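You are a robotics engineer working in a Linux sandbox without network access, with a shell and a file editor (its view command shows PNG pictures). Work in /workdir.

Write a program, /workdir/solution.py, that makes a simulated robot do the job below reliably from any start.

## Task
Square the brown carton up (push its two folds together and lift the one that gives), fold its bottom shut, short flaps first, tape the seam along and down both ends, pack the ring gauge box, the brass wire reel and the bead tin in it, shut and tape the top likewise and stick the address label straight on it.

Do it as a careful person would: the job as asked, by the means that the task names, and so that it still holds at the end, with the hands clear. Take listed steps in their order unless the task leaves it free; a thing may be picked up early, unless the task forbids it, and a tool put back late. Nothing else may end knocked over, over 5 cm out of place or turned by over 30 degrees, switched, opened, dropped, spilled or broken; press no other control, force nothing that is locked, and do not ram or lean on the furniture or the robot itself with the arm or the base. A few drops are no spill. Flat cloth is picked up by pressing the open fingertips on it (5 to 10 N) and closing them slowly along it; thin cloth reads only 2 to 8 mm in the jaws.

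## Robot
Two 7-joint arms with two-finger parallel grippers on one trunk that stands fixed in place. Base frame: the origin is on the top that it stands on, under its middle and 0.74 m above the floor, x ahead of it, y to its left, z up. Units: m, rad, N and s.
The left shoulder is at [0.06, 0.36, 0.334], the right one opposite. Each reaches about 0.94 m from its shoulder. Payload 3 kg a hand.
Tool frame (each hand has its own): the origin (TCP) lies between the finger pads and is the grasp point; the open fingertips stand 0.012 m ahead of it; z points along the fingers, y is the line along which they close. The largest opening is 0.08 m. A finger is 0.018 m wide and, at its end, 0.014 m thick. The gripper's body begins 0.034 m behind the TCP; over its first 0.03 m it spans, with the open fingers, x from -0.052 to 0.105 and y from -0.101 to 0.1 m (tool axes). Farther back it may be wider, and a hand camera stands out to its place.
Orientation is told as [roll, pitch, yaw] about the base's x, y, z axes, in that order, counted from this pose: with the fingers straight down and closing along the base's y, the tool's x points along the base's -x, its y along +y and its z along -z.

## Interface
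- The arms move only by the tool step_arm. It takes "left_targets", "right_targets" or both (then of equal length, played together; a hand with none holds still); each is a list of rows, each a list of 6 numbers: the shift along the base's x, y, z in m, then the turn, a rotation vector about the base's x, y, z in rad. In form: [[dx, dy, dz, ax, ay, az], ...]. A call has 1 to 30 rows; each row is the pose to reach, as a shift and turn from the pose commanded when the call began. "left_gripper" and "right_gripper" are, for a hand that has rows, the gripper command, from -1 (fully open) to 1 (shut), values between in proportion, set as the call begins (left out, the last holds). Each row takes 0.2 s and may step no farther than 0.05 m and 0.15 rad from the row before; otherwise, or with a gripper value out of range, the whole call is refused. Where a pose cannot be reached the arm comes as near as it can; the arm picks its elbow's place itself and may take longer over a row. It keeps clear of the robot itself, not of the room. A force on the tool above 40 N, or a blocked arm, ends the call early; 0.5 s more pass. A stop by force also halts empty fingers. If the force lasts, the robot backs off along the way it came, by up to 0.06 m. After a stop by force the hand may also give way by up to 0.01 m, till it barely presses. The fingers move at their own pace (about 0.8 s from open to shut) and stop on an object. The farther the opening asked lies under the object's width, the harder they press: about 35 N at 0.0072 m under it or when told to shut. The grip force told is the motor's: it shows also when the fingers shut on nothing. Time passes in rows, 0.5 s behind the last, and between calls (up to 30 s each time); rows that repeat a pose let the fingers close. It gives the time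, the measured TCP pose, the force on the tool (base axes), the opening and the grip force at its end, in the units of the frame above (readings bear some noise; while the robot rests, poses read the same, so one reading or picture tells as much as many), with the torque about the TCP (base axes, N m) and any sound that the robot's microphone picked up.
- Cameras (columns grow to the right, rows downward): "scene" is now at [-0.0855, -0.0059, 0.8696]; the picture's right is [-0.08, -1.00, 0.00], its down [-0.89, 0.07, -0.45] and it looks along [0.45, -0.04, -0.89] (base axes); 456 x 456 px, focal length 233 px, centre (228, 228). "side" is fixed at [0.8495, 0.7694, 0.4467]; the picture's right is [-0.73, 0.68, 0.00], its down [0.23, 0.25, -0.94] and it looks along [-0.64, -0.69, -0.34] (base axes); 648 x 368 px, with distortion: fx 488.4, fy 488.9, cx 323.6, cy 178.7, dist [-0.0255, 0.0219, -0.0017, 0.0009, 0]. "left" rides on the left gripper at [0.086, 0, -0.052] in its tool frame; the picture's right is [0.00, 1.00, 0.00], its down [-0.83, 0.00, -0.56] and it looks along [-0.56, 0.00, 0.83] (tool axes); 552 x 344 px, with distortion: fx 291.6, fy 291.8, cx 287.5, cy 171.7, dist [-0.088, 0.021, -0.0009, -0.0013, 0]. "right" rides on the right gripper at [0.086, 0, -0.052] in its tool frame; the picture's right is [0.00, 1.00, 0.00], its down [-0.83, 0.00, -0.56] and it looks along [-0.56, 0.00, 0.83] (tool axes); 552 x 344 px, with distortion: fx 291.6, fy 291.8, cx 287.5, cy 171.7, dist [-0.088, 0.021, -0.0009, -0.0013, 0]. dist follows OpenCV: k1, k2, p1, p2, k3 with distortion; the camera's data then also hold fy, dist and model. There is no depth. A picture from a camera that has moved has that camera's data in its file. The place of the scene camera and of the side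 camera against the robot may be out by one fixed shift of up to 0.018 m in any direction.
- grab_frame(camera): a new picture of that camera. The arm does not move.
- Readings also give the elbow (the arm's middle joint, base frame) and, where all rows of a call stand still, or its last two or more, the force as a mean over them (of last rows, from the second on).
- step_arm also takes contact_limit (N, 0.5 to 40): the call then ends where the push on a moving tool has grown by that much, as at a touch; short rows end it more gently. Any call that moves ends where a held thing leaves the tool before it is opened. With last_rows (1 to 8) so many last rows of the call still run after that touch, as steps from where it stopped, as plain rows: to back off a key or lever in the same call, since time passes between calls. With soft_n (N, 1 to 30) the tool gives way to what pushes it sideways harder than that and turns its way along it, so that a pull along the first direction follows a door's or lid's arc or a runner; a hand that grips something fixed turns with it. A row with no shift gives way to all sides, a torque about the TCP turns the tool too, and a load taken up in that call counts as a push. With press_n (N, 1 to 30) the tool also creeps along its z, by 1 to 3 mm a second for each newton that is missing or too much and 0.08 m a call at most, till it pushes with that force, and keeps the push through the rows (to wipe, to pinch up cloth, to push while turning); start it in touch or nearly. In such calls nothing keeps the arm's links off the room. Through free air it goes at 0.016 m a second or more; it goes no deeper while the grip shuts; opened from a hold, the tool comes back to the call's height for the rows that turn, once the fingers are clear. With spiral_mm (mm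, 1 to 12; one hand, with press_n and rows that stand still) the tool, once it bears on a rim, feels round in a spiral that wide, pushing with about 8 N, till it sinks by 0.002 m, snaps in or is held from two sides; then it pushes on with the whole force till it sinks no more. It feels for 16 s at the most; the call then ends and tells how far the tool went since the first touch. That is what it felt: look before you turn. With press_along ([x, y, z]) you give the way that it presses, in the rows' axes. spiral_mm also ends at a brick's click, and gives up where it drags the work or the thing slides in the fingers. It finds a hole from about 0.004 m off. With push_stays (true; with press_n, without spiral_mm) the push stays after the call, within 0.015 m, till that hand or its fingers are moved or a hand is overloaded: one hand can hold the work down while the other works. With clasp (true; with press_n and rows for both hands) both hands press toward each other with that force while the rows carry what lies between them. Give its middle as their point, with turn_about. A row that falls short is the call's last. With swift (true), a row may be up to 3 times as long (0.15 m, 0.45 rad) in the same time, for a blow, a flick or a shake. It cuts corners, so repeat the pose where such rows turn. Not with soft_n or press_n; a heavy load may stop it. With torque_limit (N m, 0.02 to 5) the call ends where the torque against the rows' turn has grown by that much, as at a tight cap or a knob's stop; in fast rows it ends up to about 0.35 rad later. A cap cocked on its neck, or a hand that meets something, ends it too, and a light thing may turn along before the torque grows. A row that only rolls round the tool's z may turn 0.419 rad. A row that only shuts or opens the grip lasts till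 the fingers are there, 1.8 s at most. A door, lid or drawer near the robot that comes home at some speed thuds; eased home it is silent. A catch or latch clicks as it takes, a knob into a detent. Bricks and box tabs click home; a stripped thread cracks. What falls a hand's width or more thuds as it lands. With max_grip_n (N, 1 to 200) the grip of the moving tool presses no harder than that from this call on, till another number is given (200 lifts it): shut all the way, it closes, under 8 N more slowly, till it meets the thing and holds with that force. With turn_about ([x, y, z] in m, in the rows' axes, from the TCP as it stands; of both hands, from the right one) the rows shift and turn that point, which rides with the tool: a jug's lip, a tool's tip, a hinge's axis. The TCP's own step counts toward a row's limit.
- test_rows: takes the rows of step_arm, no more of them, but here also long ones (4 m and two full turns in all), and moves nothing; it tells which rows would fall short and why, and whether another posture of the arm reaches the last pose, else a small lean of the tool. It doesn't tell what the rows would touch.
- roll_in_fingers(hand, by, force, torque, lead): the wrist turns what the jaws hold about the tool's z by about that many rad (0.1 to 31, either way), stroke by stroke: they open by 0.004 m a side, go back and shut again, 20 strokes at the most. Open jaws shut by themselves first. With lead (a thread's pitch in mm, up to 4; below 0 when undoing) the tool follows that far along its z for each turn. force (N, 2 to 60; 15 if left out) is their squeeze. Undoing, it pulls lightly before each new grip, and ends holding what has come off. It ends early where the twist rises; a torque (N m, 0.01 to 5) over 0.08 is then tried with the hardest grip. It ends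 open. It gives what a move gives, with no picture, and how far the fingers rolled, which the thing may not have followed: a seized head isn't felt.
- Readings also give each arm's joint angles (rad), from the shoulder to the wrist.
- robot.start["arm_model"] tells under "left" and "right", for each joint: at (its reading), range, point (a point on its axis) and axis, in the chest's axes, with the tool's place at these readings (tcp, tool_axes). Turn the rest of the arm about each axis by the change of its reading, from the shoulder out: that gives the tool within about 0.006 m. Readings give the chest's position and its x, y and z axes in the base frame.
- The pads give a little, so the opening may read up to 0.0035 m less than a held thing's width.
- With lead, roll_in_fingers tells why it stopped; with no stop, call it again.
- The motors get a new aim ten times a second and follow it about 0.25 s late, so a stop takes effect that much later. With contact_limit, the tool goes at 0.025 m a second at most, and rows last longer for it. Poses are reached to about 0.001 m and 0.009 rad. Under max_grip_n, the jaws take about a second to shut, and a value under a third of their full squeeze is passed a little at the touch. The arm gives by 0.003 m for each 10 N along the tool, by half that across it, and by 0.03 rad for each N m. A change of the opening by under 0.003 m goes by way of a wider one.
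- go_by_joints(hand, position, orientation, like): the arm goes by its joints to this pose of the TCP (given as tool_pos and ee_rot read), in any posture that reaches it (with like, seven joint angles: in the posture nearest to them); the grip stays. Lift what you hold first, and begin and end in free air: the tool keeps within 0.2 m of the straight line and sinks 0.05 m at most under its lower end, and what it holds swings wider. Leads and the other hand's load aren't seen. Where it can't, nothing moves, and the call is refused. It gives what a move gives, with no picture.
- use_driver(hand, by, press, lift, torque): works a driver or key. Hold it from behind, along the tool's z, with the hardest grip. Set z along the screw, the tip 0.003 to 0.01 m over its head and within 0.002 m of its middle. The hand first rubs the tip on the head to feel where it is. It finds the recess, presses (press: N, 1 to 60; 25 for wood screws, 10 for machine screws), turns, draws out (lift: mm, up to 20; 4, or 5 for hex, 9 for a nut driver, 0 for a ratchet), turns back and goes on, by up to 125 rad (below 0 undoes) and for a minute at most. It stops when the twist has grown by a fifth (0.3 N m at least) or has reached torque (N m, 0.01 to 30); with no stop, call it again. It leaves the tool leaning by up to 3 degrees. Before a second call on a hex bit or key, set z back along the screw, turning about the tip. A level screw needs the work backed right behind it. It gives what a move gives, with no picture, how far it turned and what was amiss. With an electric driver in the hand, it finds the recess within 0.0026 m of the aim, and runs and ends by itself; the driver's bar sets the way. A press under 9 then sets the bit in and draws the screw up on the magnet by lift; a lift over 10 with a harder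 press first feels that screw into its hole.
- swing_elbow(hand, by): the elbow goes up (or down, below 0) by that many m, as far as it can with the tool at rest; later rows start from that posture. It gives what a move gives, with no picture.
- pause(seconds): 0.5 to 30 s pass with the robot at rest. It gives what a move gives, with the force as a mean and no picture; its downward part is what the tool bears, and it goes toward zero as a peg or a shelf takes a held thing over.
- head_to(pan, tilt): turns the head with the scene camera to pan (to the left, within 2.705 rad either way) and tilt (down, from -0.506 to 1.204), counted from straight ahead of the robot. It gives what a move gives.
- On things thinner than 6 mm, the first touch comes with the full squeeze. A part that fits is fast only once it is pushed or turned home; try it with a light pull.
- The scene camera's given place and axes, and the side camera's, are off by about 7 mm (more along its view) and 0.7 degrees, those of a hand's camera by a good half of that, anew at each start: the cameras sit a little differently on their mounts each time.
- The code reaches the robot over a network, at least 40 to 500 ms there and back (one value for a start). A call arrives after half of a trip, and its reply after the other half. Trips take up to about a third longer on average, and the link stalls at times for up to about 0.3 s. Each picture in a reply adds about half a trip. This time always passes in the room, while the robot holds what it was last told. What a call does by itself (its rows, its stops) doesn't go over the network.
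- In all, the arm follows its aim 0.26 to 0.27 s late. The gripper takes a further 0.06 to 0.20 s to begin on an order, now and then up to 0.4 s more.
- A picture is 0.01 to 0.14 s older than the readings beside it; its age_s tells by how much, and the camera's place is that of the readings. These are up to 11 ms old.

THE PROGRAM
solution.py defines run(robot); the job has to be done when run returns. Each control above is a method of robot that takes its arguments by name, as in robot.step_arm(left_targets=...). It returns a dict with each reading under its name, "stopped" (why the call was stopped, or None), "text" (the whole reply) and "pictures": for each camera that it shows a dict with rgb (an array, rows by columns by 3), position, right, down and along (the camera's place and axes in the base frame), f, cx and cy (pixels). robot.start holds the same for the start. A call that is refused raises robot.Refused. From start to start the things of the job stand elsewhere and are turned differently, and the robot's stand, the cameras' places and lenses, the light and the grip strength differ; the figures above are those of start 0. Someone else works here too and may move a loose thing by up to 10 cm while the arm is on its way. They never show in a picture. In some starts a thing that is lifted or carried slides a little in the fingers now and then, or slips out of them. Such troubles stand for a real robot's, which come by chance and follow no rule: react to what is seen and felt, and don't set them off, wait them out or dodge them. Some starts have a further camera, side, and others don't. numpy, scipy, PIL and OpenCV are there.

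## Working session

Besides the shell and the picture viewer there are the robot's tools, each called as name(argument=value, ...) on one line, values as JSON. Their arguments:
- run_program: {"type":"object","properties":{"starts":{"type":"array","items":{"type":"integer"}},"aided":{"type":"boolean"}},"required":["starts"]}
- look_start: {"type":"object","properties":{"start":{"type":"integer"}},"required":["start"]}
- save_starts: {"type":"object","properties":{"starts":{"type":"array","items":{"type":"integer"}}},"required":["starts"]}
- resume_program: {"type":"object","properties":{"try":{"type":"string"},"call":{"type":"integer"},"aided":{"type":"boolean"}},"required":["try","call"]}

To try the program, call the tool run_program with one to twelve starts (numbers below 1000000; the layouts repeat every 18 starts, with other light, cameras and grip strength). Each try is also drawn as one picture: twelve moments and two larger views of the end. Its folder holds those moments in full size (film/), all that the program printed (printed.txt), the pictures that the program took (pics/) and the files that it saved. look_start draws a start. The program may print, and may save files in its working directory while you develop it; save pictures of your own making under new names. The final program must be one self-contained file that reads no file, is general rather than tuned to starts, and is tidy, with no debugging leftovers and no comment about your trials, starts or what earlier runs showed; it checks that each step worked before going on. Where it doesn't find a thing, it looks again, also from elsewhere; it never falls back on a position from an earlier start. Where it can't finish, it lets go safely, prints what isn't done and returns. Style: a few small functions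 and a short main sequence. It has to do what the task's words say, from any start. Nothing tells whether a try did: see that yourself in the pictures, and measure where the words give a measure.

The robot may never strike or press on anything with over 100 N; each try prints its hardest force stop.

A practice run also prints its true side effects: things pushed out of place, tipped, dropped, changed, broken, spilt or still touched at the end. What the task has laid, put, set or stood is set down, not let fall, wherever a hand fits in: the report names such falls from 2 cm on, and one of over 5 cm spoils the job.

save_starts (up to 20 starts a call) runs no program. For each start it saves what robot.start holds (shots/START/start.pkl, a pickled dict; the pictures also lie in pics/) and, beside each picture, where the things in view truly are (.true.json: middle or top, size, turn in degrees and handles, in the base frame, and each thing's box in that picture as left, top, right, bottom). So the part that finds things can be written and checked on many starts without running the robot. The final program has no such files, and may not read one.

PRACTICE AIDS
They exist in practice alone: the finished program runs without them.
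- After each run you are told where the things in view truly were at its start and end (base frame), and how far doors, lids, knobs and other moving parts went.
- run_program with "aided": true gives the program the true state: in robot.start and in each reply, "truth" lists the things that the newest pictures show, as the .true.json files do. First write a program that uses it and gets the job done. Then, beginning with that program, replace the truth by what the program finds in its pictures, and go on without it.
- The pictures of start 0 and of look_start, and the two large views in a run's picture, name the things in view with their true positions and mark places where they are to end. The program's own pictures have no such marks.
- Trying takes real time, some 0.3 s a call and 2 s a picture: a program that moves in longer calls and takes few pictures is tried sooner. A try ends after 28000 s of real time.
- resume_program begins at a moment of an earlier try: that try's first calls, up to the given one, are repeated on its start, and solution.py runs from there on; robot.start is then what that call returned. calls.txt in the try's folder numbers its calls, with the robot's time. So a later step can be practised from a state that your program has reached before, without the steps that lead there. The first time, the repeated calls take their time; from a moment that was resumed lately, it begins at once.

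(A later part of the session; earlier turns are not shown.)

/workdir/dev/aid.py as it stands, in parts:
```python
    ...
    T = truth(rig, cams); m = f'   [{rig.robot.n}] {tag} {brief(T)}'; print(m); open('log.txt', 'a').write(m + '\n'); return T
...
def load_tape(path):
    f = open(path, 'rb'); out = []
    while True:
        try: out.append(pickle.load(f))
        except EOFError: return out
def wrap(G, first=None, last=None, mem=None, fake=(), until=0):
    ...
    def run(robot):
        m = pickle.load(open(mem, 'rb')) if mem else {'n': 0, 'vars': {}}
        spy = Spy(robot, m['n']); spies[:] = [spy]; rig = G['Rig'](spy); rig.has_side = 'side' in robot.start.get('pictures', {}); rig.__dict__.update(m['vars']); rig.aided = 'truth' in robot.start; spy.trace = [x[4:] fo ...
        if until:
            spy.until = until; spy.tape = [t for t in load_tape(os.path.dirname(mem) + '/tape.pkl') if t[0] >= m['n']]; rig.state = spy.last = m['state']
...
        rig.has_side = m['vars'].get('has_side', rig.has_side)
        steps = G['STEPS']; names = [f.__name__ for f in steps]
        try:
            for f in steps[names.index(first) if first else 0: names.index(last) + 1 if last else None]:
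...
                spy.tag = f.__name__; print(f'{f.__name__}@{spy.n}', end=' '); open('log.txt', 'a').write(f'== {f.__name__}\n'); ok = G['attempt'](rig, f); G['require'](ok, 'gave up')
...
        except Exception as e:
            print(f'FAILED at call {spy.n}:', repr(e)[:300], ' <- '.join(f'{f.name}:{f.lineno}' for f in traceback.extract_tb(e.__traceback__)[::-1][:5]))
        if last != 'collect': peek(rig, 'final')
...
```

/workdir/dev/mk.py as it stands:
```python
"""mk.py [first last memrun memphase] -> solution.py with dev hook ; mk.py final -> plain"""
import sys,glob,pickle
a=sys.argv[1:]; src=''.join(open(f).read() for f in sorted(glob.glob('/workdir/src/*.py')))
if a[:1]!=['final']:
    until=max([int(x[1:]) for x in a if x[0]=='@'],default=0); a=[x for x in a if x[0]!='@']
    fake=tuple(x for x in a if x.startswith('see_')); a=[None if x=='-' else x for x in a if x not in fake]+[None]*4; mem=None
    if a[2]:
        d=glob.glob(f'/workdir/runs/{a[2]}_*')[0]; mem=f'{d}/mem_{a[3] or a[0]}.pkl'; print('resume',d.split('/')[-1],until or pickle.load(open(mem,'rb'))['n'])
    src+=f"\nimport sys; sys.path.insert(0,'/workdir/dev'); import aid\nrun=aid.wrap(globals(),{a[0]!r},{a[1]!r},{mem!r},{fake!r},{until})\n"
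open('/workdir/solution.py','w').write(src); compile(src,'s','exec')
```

run_program(starts=[67,71,73,74,78,79,83,85], aided=true)

```text
start 67: the program ran to its end; ended at 107 s after 42 calls; force stops 0; side effects: none; picture: runs/045_start67/film.png
truly, at the start (base frame, m): brown carton middle [0.153, 0.143, 0.002], turned 96.0 degrees; ring gauge box middle [0.213, -0.097, 0.019], turned -18.0 degrees; brown carton inside top [0.197, 0.148, 0.079], turned 96.0 degrees; brass wire reel middle [0.147, -0.165, 0.017], turned -18.0 degrees; bead tin middle [0.228, -0.192, 0.018], turned -18.0 degrees; address label middle [0.008, -0.171, 0.075], turned 67.0 degrees
truly, at the end (base frame, m): brown carton middle [0.314, 0.117, 0.127], turned 78.0 degrees; ring gauge box middle [0.213, -0.097, 0.019], turned -18.0 degrees; brown carton inside top [0.238, 0.134, 0.171], turned 78.0 degrees; brass wire reel middle [0.147, -0.165, 0.017], turned -18.0 degrees; bead tin middle [0.228, -0.192, 0.018], turned -18.0 degrees; address label middle [0.008, -0.171, 0.075], turned 67.0 degrees; brown carton right bottom flap middle [0.261, 0.239, 0.211], turned to -0.0 degrees (shut 90.0, open 0.0); brown carton front bottom flap middle [0.313, 0.117, 0.215], turned to 0.4 degrees (shut 90.0, open 0.0); brown carton right wall middle [0.261, 0.239, 0.127], turned to 89.2 degrees (shut 90.0, open 0.0); brown carton right top flap middle [0.261, 0.238, 0.042], turned to 1.1 degrees (shut 90.0, open 0.0); brown carton back bottom flap middle [0.164, 0.152, 0.215], turned to 0.0 degrees (shut 90.0, open 0.0); brown carton front top flap middle [0.313, 0.117, 0.038], turned to 0.1 degrees (shut 90.0, open 0.0); brown carton back wall middle [0.164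, 0.152, 0.127], turned to 90.8 degrees (shut 90.0, open 0.0); brown carton left bottom flap middle [0.216, 0.03, 0.211], turned to 0.3 degrees (shut 90.0, open 0.0)
truly, parts that move: brown carton back bottom flap turns from 90 (shut) to 0 (open) degrees: 0 at the start, 0 to 0 on the way, 0 at the end; brown carton front bottom flap turns from 90 (shut) to 0 (open) degrees: 0 at the start, -1 to 0.4 on the way, 0.4 at the end; brown carton left bottom flap turns from 90 (shut) to 0 (open) degrees: 0 at the start, 0 to 0.4 on the way, 0.3 at the end; brown carton back wall turns from 90 (shut) to 0 (open) degrees: 178 at the start, 45 to 178 on the way, 90.8 at the end; brown carton left wall turns from 90 (shut) to 0 (open) degrees: 2 at the start, 2 to 135 on the way, 89.2 at the end; brown carton left top flap turns from 90 (shut) to 0 (open) degrees: 0 at the start, 0 to 0 on the way, 0 at the end; brown carton front top flap turns from 90 (shut) to 0 (open) degrees: 0 at the start, 0 to 0.1 on the way, 0.1 at the end; brown carton back top flap turns from 90 (shut) to 0 (open) degrees: 0 at the start, 0 to 0 on the way, 0 at the end
survey@0 square_up@5 FAILED at call 40: PicklingError("Can't pickle <class '<run_path>.Carton'>: import of module '<run_path>' failed") run:83
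   [42] final backb=0 backW=91 frontb=0 frontt=0 leftb=0 rightb=-0 rightt=1 rightW=89 tin/-18 ([0.314, 0.117, 0.127], 78.0, 90) ([0.238, 0.134, 0.171], 78.0)

start 71: the program ran to its end; ended at 113 s after 42 calls; force stops 0; side effects: none; picture: runs/045_start71/film.png
truly, at the start (base frame, m): ring gauge box middle [0.249, -0.134, 0.019], turned 85.0 degrees; brown carton inside top [0.299, 0.135, 0.079], turned 90.0 degrees; brass wire reel middle [0.33, -0.184, 0.017], turned 85.0 degrees; bead tin middle [0.338, -0.098, 0.018], turned 85.0 degrees; address label middle [0.08, -0.13, 0.075], turned 90.0 degrees; brown carton back bottom flap middle [0.343, 0.285, 0.011], turned to 0.0 degrees (shut 90.0, open 0.0); brown carton right bottom flap middle [0.339, 0.315, 0.004], turned to -0.0 degrees (shut 90.0, open 0.0); brown carton front bottom flap middle [0.343, 0.135, 0.002], turned to 0.0 degrees (shut 90.0, open 0.0); brown carton left bottom flap middle [0.339, 0.105, 0.008], turned to 0.0 degrees (shut 90.0, open 0.0); brown carton back wall middle [0.254, 0.285, 0.011], turned to 178.0 degrees (shut 90.0, open 0.0); brown carton right wall middle [0.254, 0.315, 0.004], turned to 2.0 degrees (shut 90.0, open 0.0); brown carton left wall middle [0.254, 0.105, 0.008], turned to 2.0 degrees (shut 90.0, open 0.0)
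truly, at the end (base frame, m): brown carton middle [0.386, 0.12, 0.127], turned 78.0 degrees; ring gauge box middle [0.249, -0.134, 0.019], turned 85.0 degrees; brown carton inside top [0.31, 0.136, 0.171], turned 78.0 degrees; brass wire reel middle [0.33, -0.184, 0.017], turned 85.0 degrees; bead tin middle [0.338, -0.098, 0.018], turned 85.0 degrees; address label middle [0.08, -0.13, 0.075], turned 90.0 degrees; brown carton right bottom flap middle [0.333, 0.242, 0.211], turned to -0.0 degrees (shut 90.0, open 0.0); brown carton right wall middle [0.333, 0.242, 0.127], turned to 88.8 degrees (shut 90.0, open 0.0); brown carton front bottom flap middle [0.386, 0.12, 0.215], turned to 0.1 degrees (shut 90.0, open 0.0); brown carton back bottom flap middle [0.236, 0.155, 0.215], turned to 0.0 degrees (shut 90.0, open 0.0); brown carton right top flap middle [0.333, 0.242, 0.042], turned to -0.0 degrees (shut 90.0, open 0.0); brown carton back wall middle [0.236, 0.155, 0.127], turned to 91.2 degrees (shut 90.0, open 0.0); brown carton front top flap middle [0.385, 0.12, 0.038], turned to 0.1 degrees (shut 90.0, open 0.0); brown carton left bottom flap middle [0.288, 0.033, 0.211], turned to 0.2 degrees (shut 90.0, open 0.0); brown carton left wall middle [0.288, 0.033, 0.127], turned to 88.8 degrees (shut 90.0, open 0.0); brown carton back top flap middle [0.236, 0.154, 0.038], turned to 0.4 degrees (shut 90.0, open 0.0)
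truly, parts that move: brown carton back bottom flap turns from 90 (shut) to 0 (open) degrees: 0 at the start, 0 to 0 on the way, 0 at the end; brown carton right bottom flap turns from 90 (shut) to 0 (open) degrees: -0 at the start, -0 to -0 on the way, -0 at the end; brown carton front bottom flap turns from 90 (shut) to 0 (open) degrees: 0 at the start, -3.1 to 0.5 on the way, 0.1 at the end; brown carton left bottom flap turns from 90 (shut) to 0 (open) degrees: 0 at the start, 0 to 0.3 on the way, 0.2 at the end; brown carton back wall turns from 90 (shut) to 0 (open) degrees: 178 at the start, 45 to 178 on the way, 91.2 at the end; brown carton right wall turns from 90 (shut) to 0 (open) degrees: 2 at the start, 2 to 135 on the way, 88.8 at the end; brown carton left wall turns from 90 (shut) to 0 (open) degrees: 2 at the start, 2 to 135 on the way, 88.8 at the end; brown carton back top flap turns from 90 (shut) to 0 (open) degrees: 0 at the start, 0 to 0.4 on the way, 0.4 at the end
survey@0 square_up@5 FAILED at call 40: PicklingError("Can't pickle <class '<run_path>.Carton'>: import of module '<run_path>' failed") run:83
   [42] final backb=0 backt=0 backW=91 frontb=0 frontt=0 leftb=0 leftW=89 rightb=-0 rightt=-0 rightW=89 tin/85 ([0.386, 0.12, 0.127], 78.0, 90) ([0.31, 0.136, 0.171], 78.0)

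start 73: the program ran to its end; ended at 104 s after 43 calls; force stops 0; side effects: none; picture: runs/045_start73/film.png
truly, at the start (base frame, m): brown carton middle [0.254, 0.135, 0.002], turned 90.0 degrees; ring gauge box middle [0.325, -0.152, 0.019], turned -4.0 degrees; brown carton inside top [0.299, 0.135, 0.079], turned 90.0 degrees; brass wire reel middle [0.277, -0.234, 0.017], turned -4.0 degrees; bead tin middle [0.363, -0.24, 0.018], turned -4.0 degrees; address label middle [0.08, -0.13, 0.075], turned 90.0 degrees; brown carton front bottom flap middle [0.343, 0.135, 0.002], turned to 0.0 degrees (shut 90.0, open 0.0); brown carton left bottom flap middle [0.339, 0.105, 0.008], turned to 0.0 degrees (shut 90.0, open 0.0); brown carton back bottom flap middle [0.343, 0.285, 0.011], turned to 0.0 degrees (shut 90.0, open 0.0); brown carton left wall middle [0.254, 0.105, 0.008], turned to 2.0 degrees (shut 90.0, open 0.0); brown carton back wall middle [0.254, 0.285, 0.011], turned to 178.0 degrees (shut 90.0, open 0.0); brown carton left top flap middle [0.169, 0.105, 0.008], turned to 0.0 degrees (shut 90.0, open 0.0); brown carton front top flap middle [0.165, 0.135, 0.002], turned to 0.0 degrees (shut 90.0, open 0.0)
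truly, at the end (base frame, m): brown carton middle [0.386, 0.119, 0.127], turned 78.0 degrees; ring gauge box middle [0.325, -0.152, 0.019], turned -4.0 degrees; brown carton inside top [0.311, 0.135, 0.171], turned 78.0 degrees; brass wire reel middle [0.277, -0.234, 0.017], turned -4.0 degrees; bead tin middle [0.363, -0.24, 0.018], turned -4.0 degrees; address label middle [0.08, -0.13, 0.075], turned 90.0 degrees; brown carton right bottom flap middle [0.333, 0.239, 0.211], turned to -0.0 degrees (shut 90.0, open 0.0); brown carton right wall middle [0.333, 0.239, 0.127], turned to 89.7 degrees (shut 90.0, open 0.0); brown carton front bottom flap middle [0.386, 0.119, 0.215], turned to 0.1 degrees (shut 90.0, open 0.0); brown carton back bottom flap middle [0.235, 0.151, 0.215], turned to 0.0 degrees (shut 90.0, open 0.0); brown carton right top flap middle [0.333, 0.239, 0.042], turned to -0.0 degrees (shut 90.0, open 0.0); brown carton back wall middle [0.235, 0.151, 0.127], turned to 90.3 degrees (shut 90.0, open 0.0); brown carton front top flap middle [0.386, 0.119, 0.038], turned to 0.1 degrees (shut 90.0, open 0.0); picking tray middle [0.322, -0.197, 0.006], turned -4.0 degrees; brown carton left bottom flap middle [0.288, 0.03, 0.211], turned to 0.0 degrees (shut 90.0, open 0.0); brown carton left wall middle [0.288, 0.03, 0.127], turned to 89.7 degrees (shut 90.0, open 0.0)
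truly, parts that move: brown carton front bottom flap turns from 90 (shut) to 0 (open) degrees: 0 at the start, -1.8 to 0.3 on the way, 0.1 at the end; brown carton left bottom flap turns from 90 (shut) to 0 (open) degrees: 0 at the start, 0 to 0 on the way, 0 at the end; brown carton back bottom flap turns from 90 (shut) to 0 (open) degrees: 0 at the start, 0 to 0 on the way, 0 at the end; brown carton left wall turns from 90 (shut) to 0 (open) degrees: 2 at the start, 2 to 135 on the way, 89.7 at the end; brown carton back wall turns from 90 (shut) to 0 (open) degrees: 178 at the start, 45 to 178 on the way, 90.3 at the end; brown carton left top flap turns from 90 (shut) to 0 (open) degrees: 0 at the start, 0 to 0 on the way, 0 at the end; brown carton front top flap turns from 90 (shut) to 0 (open) degrees: 0 at the start, 0 to 0.1 on the way, 0.1 at the end; brown carton back top flap turns from 90 (shut) to 0 (open) degrees: 0 at the start, 0 to 0 on the way, 0 at the end
survey@0 square_up@5 FAILED at call 41: PicklingError("Can't pickle <class '<run_path>.Carton'>: import of module '<run_path>' failed") run:83
   [43] final backb=0 backW=90 frontb=0 frontt=0 leftb=0 leftW=90 rightb=-0 rightt=-0 rightW=90 tin/-4 ([0.386, 0.119, 0.127], 78.0, 90) ([0.311, 0.135, 0.171], 78.0)

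start 74: the program ran to its end; ended at 98 s after 42 calls; force stops 0; side effects: none; picture: runs/045_start74/film.png
truly, at the start (base frame, m): ring gauge box middle [0.299, -0.213, 0.019], turned -76.0 degrees; brown carton inside top [0.299, 0.135, 0.079], turned 90.0 degrees; brass wire reel middle [0.206, -0.193, 0.017], turned -76.0 degrees; bead tin middle [0.227, -0.276, 0.018], turned -76.0 degrees; address label middle [0.08, -0.13, 0.075], turned 90.0 degrees; brown carton front bottom flap middle [0.343, 0.135, 0.002], turned to 0.0 degrees (shut 90.0, open 0.0); brown carton left bottom flap middle [0.339, 0.105, 0.008], turned to 0.0 degrees (shut 90.0, open 0.0); brown carton back bottom flap middle [0.343, 0.285, 0.011], turned to 0.0 degrees (shut 90.0, open 0.0); brown carton left wall middle [0.254, 0.105, 0.008], turned to 2.0 degrees (shut 90.0, open 0.0); brown carton back wall middle [0.254, 0.285, 0.011], turned to 178.0 degrees (shut 90.0, open 0.0)
truly, at the end (base frame, m): brown carton middle [0.386, 0.118, 0.127], turned 78.0 degrees; ring gauge box middle [0.299, -0.213, 0.019], turned -76.0 degrees; brown carton inside top [0.311, 0.134, 0.171], turned 78.0 degrees; brass wire reel middle [0.206, -0.193, 0.017], turned -76.0 degrees; bead tin middle [0.227, -0.276, 0.018], turned -76.0 degrees; address label middle [0.08, -0.13, 0.075], turned 90.0 degrees; brown carton right bottom flap middle [0.333, 0.24, 0.211], turned to -0.0 degrees (shut 90.0, open 0.0); brown carton right wall middle [0.333, 0.24, 0.127], turned to 89.0 degrees (shut 90.0, open 0.0); brown carton front bottom flap middle [0.386, 0.118, 0.215], turned to 0.2 degrees (shut 90.0, open 0.0); brown carton back bottom flap middle [0.236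, 0.153, 0.215], turned to 0.0 degrees (shut 90.0, open 0.0); brown carton right top flap middle [0.333, 0.24, 0.042], turned to -0.0 degrees (shut 90.0, open 0.0); brown carton back wall middle [0.236, 0.153, 0.127], turned to 91.0 degrees (shut 90.0, open 0.0); brown carton front top flap middle [0.386, 0.118, 0.038], turned to 0.2 degrees (shut 90.0, open 0.0); brown carton left bottom flap middle [0.288, 0.031, 0.211], turned to 0.0 degrees (shut 90.0, open 0.0); picking tray middle [0.255, -0.224, 0.006], turned -76.0 degrees; brown carton left wall middle [0.288, 0.031, 0.127], turned to 89.0 degrees (shut 90.0, open 0.0)
truly, parts that move: brown carton front bottom flap turns from 90 (shut) to 0 (open) degrees: 0 at the start, -1.6 to 0.5 on the way, 0.2 at the end; brown carton left bottom flap turns from 90 (shut) to 0 (open) degrees: 0 at the start, 0 to 0 on the way, 0 at the end; brown carton back bottom flap turns from 90 (shut) to 0 (open) degrees: 0 at the start, 0 to 0 on the way, 0 at the end; brown carton left wall turns from 90 (shut) to 0 (open) degrees: 2 at the start, 2 to 135 on the way, 89 at the end; brown carton back wall turns from 90 (shut) to 0 (open) degrees: 178 at the start, 45 to 178 on the way, 91 at the end; brown carton back top flap turns from 90 (shut) to 0 (open) degrees: 0 at the start, 0 to 0.6 on the way, 0.6 at the end; brown carton front top flap turns from 90 (shut) to 0 (open) degrees: 0 at the start, 0 to 0.2 on the way, 0.2 at the end; brown carton left top flap turns from 90 (shut) to 0 (open) degrees: 0 at the start, 0 to 0.2 on the way, 0.2 at the end
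survey@0 square_up@5 FAILED at call 40: PicklingError("Can't pickle <class '<run_path>.Carton'>: import of module '<run_path>' failed") run:83
   [42] final backb=0 backW=91 frontb=0 frontt=0 leftb=0 leftW=89 rightb=-0 rightt=-0 rightW=89 tin/-76 ([0.386, 0.118, 0.127], 78.0, 90) ([0.311, 0.134, 0.171], 78.0)

start 78: the program ran to its end; ended at 95 s after 42 calls; force stops 0; side effects: none; picture: runs/045_start78/film.png
truly, at the start (base frame, m): brown carton middle [0.287, 0.174, 0.002], turned 94.0 degrees; ring gauge box middle [0.271, -0.22, 0.019], turned -117.0 degrees; brown carton inside top [0.332, 0.178, 0.079], turned 94.0 degrees; brass wire reel middle [0.215, -0.144, 0.017], turned -117.0 degrees; bead tin middle [0.176, -0.22, 0.018], turned -117.0 degrees; address label middle [0.044, -0.146, 0.075], turned 91.0 degrees; brown carton left bottom flap middle [0.374, 0.151, 0.008], turned to 0.0 degrees (shut 90.0, open 0.0); brown carton front bottom flap middle [0.376, 0.181, 0.002], turned to 0.0 degrees (shut 90.0, open 0.0); brown carton back bottom flap middle [0.364, 0.33, 0.011], turned to 0.0 degrees (shut 90.0, open 0.0); brown carton left wall middle [0.289, 0.144, 0.008], turned to 2.0 degrees (shut 90.0, open 0.0); brown carton back wall middle [0.276, 0.324, 0.011], turned to 178.0 degrees (shut 90.0, open 0.0); brown carton left top flap middle [0.205, 0.138, 0.008], turned to 0.0 degrees (shut 90.0, open 0.0); brown carton front top flap middle [0.198, 0.168, 0.002], turned to 0.0 degrees (shut 90.0, open 0.0); brown carton back top flap middle [0.187, 0.317, 0.011], turned to 0.0 degrees (shut 90.0, open 0.0)
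truly, at the end (base frame, m): brown carton middle [0.385, 0.118, 0.127], turned 78.0 degrees; ring gauge box middle [0.271, -0.22, 0.019], turned -117.0 degrees; brown carton inside top [0.31, 0.134, 0.171], turned 78.0 degrees; brass wire reel middle [0.215, -0.144, 0.017], turned -117.0 degrees; bead tin middle [0.176, -0.22, 0.018], turned -117.0 degrees; address label middle [0.044, -0.146, 0.075], turned 91.0 degrees; brown carton right bottom flap middle [0.334, 0.24, 0.211], turned to -0.0 degrees (shut 90.0, open 0.0); brown carton right wall middle [0.333, 0.24, 0.127], turned to 88.6 degrees (shut 90.0, open 0.0); brown carton front bottom flap middle [0.385, 0.118, 0.215], turned to 0.0 degrees (shut 90.0, open 0.0); brown carton back bottom flap middle [0.236, 0.154, 0.215], turned to 0.0 degrees (shut 90.0, open 0.0); brown carton right top flap middle [0.334, 0.24, 0.042], turned to 0.0 degrees (shut 90.0, open 0.0); brown carton back wall middle [0.236, 0.154, 0.127], turned to 91.4 degrees (shut 90.0, open 0.0); brown carton front top flap middle [0.385, 0.118, 0.038], turned to 0.2 degrees (shut 90.0, open 0.0); brown carton left bottom flap middle [0.288, 0.032, 0.211], turned to 0.2 degrees (shut 90.0, open 0.0); brown carton left wall middle [0.288, 0.032, 0.127], turned to 88.6 degrees (shut 90.0, open 0.0); brown carton back top flap middle [0.236, 0.154, 0.038], turned to 0.5 degrees (shut 90.0, open 0.0)
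truly, parts that move: brown carton left bottom flap turns from 90 (shut) to 0 (open) degrees: 0 at the start, 0 to 0.2 on the way, 0.2 at the end; brown carton front bottom flap turns from 90 (shut) to 0 (open) degrees: 0 at the start, -2.6 to 0.1 on the way, 0 at the end; brown carton back bottom flap turns from 90 (shut) to 0 (open) degrees: 0 at the start, 0 to 0 on the way, 0 at the end; brown carton left wall turns from 90 (shut) to 0 (open) degrees: 2 at the start, 2 to 135 on the way, 88.6 at the end; brown carton back wall turns from 90 (shut) to 0 (open) degrees: 178 at the start, 45 to 178 on the way, 91.4 at the end; brown carton left top flap turns from 90 (shut) to 0 (open) degrees: 0 at the start, 0 to 0 on the way, 0 at the end; brown carton front top flap turns from 90 (shut) to 0 (open) degrees: 0 at the start, 0 to 0.2 on the way, 0.2 at the end; brown carton back top flap turns from 90 (shut) to 0 (open) degrees: 0 at the start, 0 to 0.5 on the way, 0.5 at the end
survey@0 square_up@5 FAILED at call 40: PicklingError("Can't pickle <class '<run_path>.Carton'>: import of module '<run_path>' failed") run:83
   [42] final backb=0 backt=0 backW=91 frontb=0 frontt=0 leftb=0 leftW=89 rightb=-0 rightt=0 rightW=89 tin/-117 ([0.385, 0.118, 0.127], 78.0, 90) ([0.31, 0.134, 0.171], 78.0)

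start 79: the program ran to its end; ended at 106 s after 42 calls; force stops 0; side effects: none; picture: runs/045_start79/film.png
truly, at the start (base frame, m): ring gauge box middle [0.279, -0.278, 0.019], turned -148.0 degrees; brown carton inside top [0.299, 0.135, 0.079], turned 90.0 degrees; brass wire reel middle [0.27, -0.184, 0.017], turned -148.0 degrees; bead tin middle [0.197, -0.229, 0.018], turned -148.0 degrees; address label middle [0.08, -0.13, 0.075], turned 90.0 degrees; brown carton front bottom flap middle [0.343, 0.135, 0.002], turned to 0.0 degrees (shut 90.0, open 0.0); brown carton left bottom flap middle [0.339, 0.105, 0.008], turned to 0.0 degrees (shut 90.0, open 0.0); brown carton back bottom flap middle [0.343, 0.285, 0.011], turned to 0.0 degrees (shut 90.0, open 0.0)
truly, at the end (base frame, m): brown carton middle [0.385, 0.118, 0.127], turned 78.0 degrees; ring gauge box middle [0.279, -0.278, 0.019], turned -148.0 degrees; brown carton inside top [0.31, 0.134, 0.171], turned 78.0 degrees; brass wire reel middle [0.27, -0.184, 0.017], turned -148.0 degrees; bead tin middle [0.197, -0.229, 0.018], turned -148.0 degrees; address label middle [0.08, -0.13, 0.075], turned 90.0 degrees; brown carton right bottom flap middle [0.332, 0.239, 0.211], turned to 0.0 degrees (shut 90.0, open 0.0); brown carton right wall middle [0.332, 0.239, 0.127], turned to 89.1 degrees (shut 90.0, open 0.0); brown carton front bottom flap middle [0.385, 0.118, 0.215], turned to 0.2 degrees (shut 90.0, open 0.0); brown carton back bottom flap middle [0.235, 0.151, 0.215], turned to 0.0 degrees (shut 90.0, open 0.0); brown carton right top flap middle [0.332, 0.239, 0.042], turned to -0.0 degrees (shut 90.0, open 0.0); brown carton back wall middle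 [0.235, 0.151, 0.127], turned to 90.9 degrees (shut 90.0, open 0.0); brown carton front top flap middle [0.385, 0.118, 0.038], turned to 0.1 degrees (shut 90.0, open 0.0); brown carton left bottom flap middle [0.288, 0.03, 0.211], turned to 0.0 degrees (shut 90.0, open 0.0); picking tray middle [0.255, -0.24, 0.006], turned -148.0 degrees; brown carton left wall middle [0.288, 0.03, 0.127], turned to 89.1 degrees (shut 90.0, open 0.0)
truly, parts that move: brown carton front bottom flap turns from 90 (shut) to 0 (open) degrees: 0 at the start, -2.3 to 0.4 on the way, 0.2 at the end; brown carton left bottom flap turns from 90 (shut) to 0 (open) degrees: 0 at the start, 0 to 0 on the way, 0 at the end; brown carton back bottom flap turns from 90 (shut) to 0 (open) degrees: 0 at the start, 0 to 0 on the way, 0 at the end; brown carton right bottom flap turns from 90 (shut) to 0 (open) degrees: -0 at the start, -0 to -0 on the way, 0 at the end; brown carton back wall turns from 90 (shut) to 0 (open) degrees: 178 at the start, 45 to 178 on the way, 90.9 at the end; brown carton right wall turns from 90 (shut) to 0 (open) degrees: 2 at the start, 2 to 135 on the way, 89.1 at the end; brown carton back top flap turns from 90 (shut) to 0 (open) degrees: 0 at the start, 0 to 0 on the way, 0 at the end; brown carton left wall turns from 90 (shut) to 0 (open) degrees: 2 at the start, 2 to 135 on the way, 89.1 at the end
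survey@0 square_up@5 FAILED at call 40: PicklingError("Can't pickle <class '<run_path>.Carton'>: import of module '<run_path>' failed") run:83
   [42] final backb=0 backW=91 frontb=0 frontt=0 leftb=0 leftW=89 rightb=0 rightt=-0 rightW=89 tin/-148 ([0.385, 0.118, 0.127], 78.0, 90) ([0.31, 0.134, 0.171], 78.0)

start 83: the program ran to its end; ended at 108 s after 43 calls; force stops 0; side effects: none; picture: runs/045_start83/film.png
truly, at the start (base frame, m): ring gauge box middle [0.204, -0.205, 0.019], turned 148.0 degrees; brown carton inside top [0.195, 0.136, 0.079], turned 60.0 degrees; brass wire reel middle [0.285, -0.156, 0.017], turned 148.0 degrees; bead tin middle [0.212, -0.11, 0.018], turned 148.0 degrees; address label middle [0.04, -0.133, 0.075], turned 83.0 degrees; brown carton back bottom flap middle [0.309, 0.242, 0.011], turned to 0.0 degrees (shut 90.0, open 0.0); brown carton back wall middle [0.232, 0.287, 0.011], turned to 178.0 degrees (shut 90.0, open 0.0); picking tray middle [0.228, -0.167, 0.006], turned 148.0 degrees; brown carton front bottom flap middle [0.233, 0.113, 0.002], turned to 0.0 degrees (shut 90.0, open 0.0); brown carton left bottom flap middle [0.214, 0.089, 0.008], turned to 0.0 degrees (shut 90.0, open 0.0); brown carton back top flap middle [0.156, 0.332, 0.011], turned to 0.0 degrees (shut 90.0, open 0.0)
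truly, at the end (base frame, m): brown carton middle [0.359, 0.116, 0.127], turned 78.0 degrees; ring gauge box middle [0.204, -0.205, 0.019], turned 148.0 degrees; brown carton inside top [0.284, 0.131, 0.171], turned 78.0 degrees; brass wire reel middle [0.285, -0.156, 0.017], turned 148.0 degrees; bead tin middle [0.212, -0.11, 0.018], turned 148.0 degrees; address label middle [0.04, -0.133, 0.075], turned 83.0 degrees; brown carton right bottom flap middle [0.306, 0.237, 0.211], turned to 0.0 degrees (shut 90.0, open 0.0); brown carton right wall middle [0.306, 0.237, 0.127], turned to 89.0 degrees (shut 90.0, open 0.0); brown carton front bottom flap middle [0.359, 0.116, 0.215], turned to 0.2 degrees (shut 90.0, open 0.0); brown carton right top flap middle [0.306, 0.237, 0.042], turned to 0.5 degrees (shut 90.0, open 0.0); brown carton back bottom flap middle [0.209, 0.149, 0.215], turned to 0.0 degrees (shut 90.0, open 0.0); brown carton back wall middle [0.209, 0.149, 0.127], turned to 91.0 degrees (shut 90.0, open 0.0); brown carton front top flap middle [0.359, 0.116, 0.038], turned to 0.3 degrees (shut 90.0, open 0.0); brown carton left bottom flap middle [0.262, 0.028, 0.211], turned to 0.2 degrees (shut 90.0, open 0.0); brown carton left wall middle [0.262, 0.028, 0.127], turned to 89.0 degrees (shut 90.0, open 0.0)
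truly, parts that move: brown carton back bottom flap turns from 90 (shut) to 0 (open) degrees: 0 at the start, 0 to 0 on the way, 0 at the end; brown carton back wall turns from 90 (shut) to 0 (open) degrees: 178 at the start, 45 to 178 on the way, 91 at the end; brown carton front bottom flap turns from 90 (shut) to 0 (open) degrees: 0 at the start, -2.3 to 0.4 on the way, 0.2 at the end; brown carton left bottom flap turns from 90 (shut) to 0 (open) degrees: 0 at the start, 0 to 0.3 on the way, 0.2 at the end; brown carton back top flap turns from 90 (shut) to 0 (open) degrees: 0 at the start, 0 to 0.4 on the way, 0.4 at the end; brown carton left wall turns from 90 (shut) to 0 (open) degrees: 2 at the start, 2 to 135 on the way, 89 at the end; brown carton front top flap turns from 90 (shut) to 0 (open) degrees: 0 at the start, 0 to 0.3 on the way, 0.3 at the end; brown carton left top flap turns from 90 (shut) to 0 (open) degrees: 0 at the start, 0 to 0.1 on the way, 0.1 at the end
survey@0 square_up@5 FAILED at call 41: PicklingError("Can't pickle <class '<run_path>.Carton'>: import of module '<run_path>' failed") run:83
   [43] final backb=0 backW=91 frontb=0 frontt=0 leftb=0 leftW=89 rightb=0 rightt=0 rightW=89 tin/148 ([0.359, 0.116, 0.127], 78.0, 90) ([0.284, 0.131, 0.171], 78.0)

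start 85: the program ran to its end; ended at 104 s after 42 calls; force stops 0; side effects: none; picture: runs/045_start85/film.png
truly, at the start (base frame, m): brown carton middle [0.153, 0.143, 0.002], turned 96.0 degrees; ring gauge box middle [0.213, -0.097, 0.019], turned -18.0 degrees; brown carton inside top [0.197, 0.148, 0.079], turned 96.0 degrees; brass wire reel middle [0.147, -0.165, 0.017], turned -18.0 degrees; bead tin middle [0.228, -0.192, 0.018], turned -18.0 degrees; address label middle [0.008, -0.171, 0.075], turned 67.0 degrees
truly, at the end (base frame, m): brown carton middle [0.312, 0.123, 0.127], turned 78.0 degrees; ring gauge box middle [0.213, -0.097, 0.019], turned -18.0 degrees; brown carton inside top [0.237, 0.139, 0.171], turned 78.0 degrees; brass wire reel middle [0.147, -0.165, 0.017], turned -18.0 degrees; bead tin middle [0.228, -0.192, 0.018], turned -18.0 degrees; address label middle [0.008, -0.171, 0.075], turned 67.0 degrees; brown carton right bottom flap middle [0.259, 0.243, 0.211], turned to -0.0 degrees (shut 90.0, open 0.0); brown carton front bottom flap middle [0.312, 0.123, 0.215], turned to -0.0 degrees (shut 90.0, open 0.0); brown carton right wall middle [0.259, 0.244, 0.127], turned to 89.8 degrees (shut 90.0, open 0.0); brown carton right top flap middle [0.259, 0.243, 0.042], turned to 1.1 degrees (shut 90.0, open 0.0); brown carton back bottom flap middle [0.161, 0.155, 0.215], turned to 0.0 degrees (shut 90.0, open 0.0); brown carton front top flap middle [0.311, 0.123, 0.038], turned to 0.1 degrees (shut 90.0, open 0.0); brown carton back wall middle [0.161, 0.155, 0.127], turned to 90.2 degrees (shut 90.0, open 0.0); brown carton left bottom flap middle [0.214, 0.035, 0.211], turned to 0.1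 degrees (shut 90.0, open 0.0)
truly, parts that move: brown carton back bottom flap turns from 90 (shut) to 0 (open) degrees: 0 at the start, 0 to 0 on the way, 0 at the end; brown carton front bottom flap turns from 90 (shut) to 0 (open) degrees: 0 at the start, -2.7 to 0.3 on the way, -0 at the end; brown carton left bottom flap turns from 90 (shut) to 0 (open) degrees: 0 at the start, 0 to 0.1 on the way, 0.1 at the end; brown carton back wall turns from 90 (shut) to 0 (open) degrees: 178 at the start, 45 to 178 on the way, 90.2 at the end; brown carton left wall turns from 90 (shut) to 0 (open) degrees: 2 at the start, 2 to 135 on the way, 89.8 at the end; brown carton left top flap turns from 90 (shut) to 0 (open) degrees: 0 at the start, 0 to 0.2 on the way, 0.2 at the end; brown carton front top flap turns from 90 (shut) to 0 (open) degrees: 0 at the start, 0 to 0.1 on the way, 0.1 at the end; brown carton back top flap turns from 90 (shut) to 0 (open) degrees: 0 at the start, 0 to 0 on the way, 0 at the end
survey@0 square_up@5 FAILED at call 40: PicklingError("Can't pickle <class '<run_path>.Carton'>: import of module '<run_path>' failed") run:83
   [42] final backb=0 backW=90 frontb=-0 frontt=0 leftb=0 rightb=-0 rightt=1 rightW=90 tin/-18 ([0.312, 0.123, 0.127], 78.0, 90) ([0.237, 0.139, 0.171], 78.0)
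```

```bash
cd /workdir; python - <<'E'
s=open('dev/aid.py').read()
s=s.replace("{k: v for k, v in rig.__dict__.items() if k not in ('robot', 'state', 'views')}","keep(rig)")
s=s.replace("def load_tape","def keep(rig): return {k: [tuple(x) for x in v] if k == 'stages' else v for k, v in rig.__dict__.items() if k not in ('robot', 'state', 'views')}\ndef load_tape")
s=s.replace("        rig.has_side = m['vars'].get","        if 'stages' in m['vars']: rig.stages = [G['Carton'](*x) for x in rig.stages]\n        rig.has_side = m['vars'].get")
open('dev/aid.py','w').write(s)
E
grep -n "keep(" dev/aid.py | cut -c1-150; python -c "import ast;ast.parse(open('/workdir/dev/aid.py').read())"; python dev/mk.py
```

```text
46:def keep(rig): return {k: [tuple(x) for x in v] if k == 'stages' else v for k, v in rig.__dict__.items() if k not in ('robot', 'state', 'views')}
85:                pickle.dump({'n': spy.n, 'state': rig.state, 'vars': keep(rig)}, open(f'mem_{f.__name__}.pkl', 'wb'))
87:            pickle.dump({'n': spy.n, 'state': rig.state, 'vars': keep(rig)}, open('mem_end.pkl', 'wb')); print('== end at call', spy.n)
```

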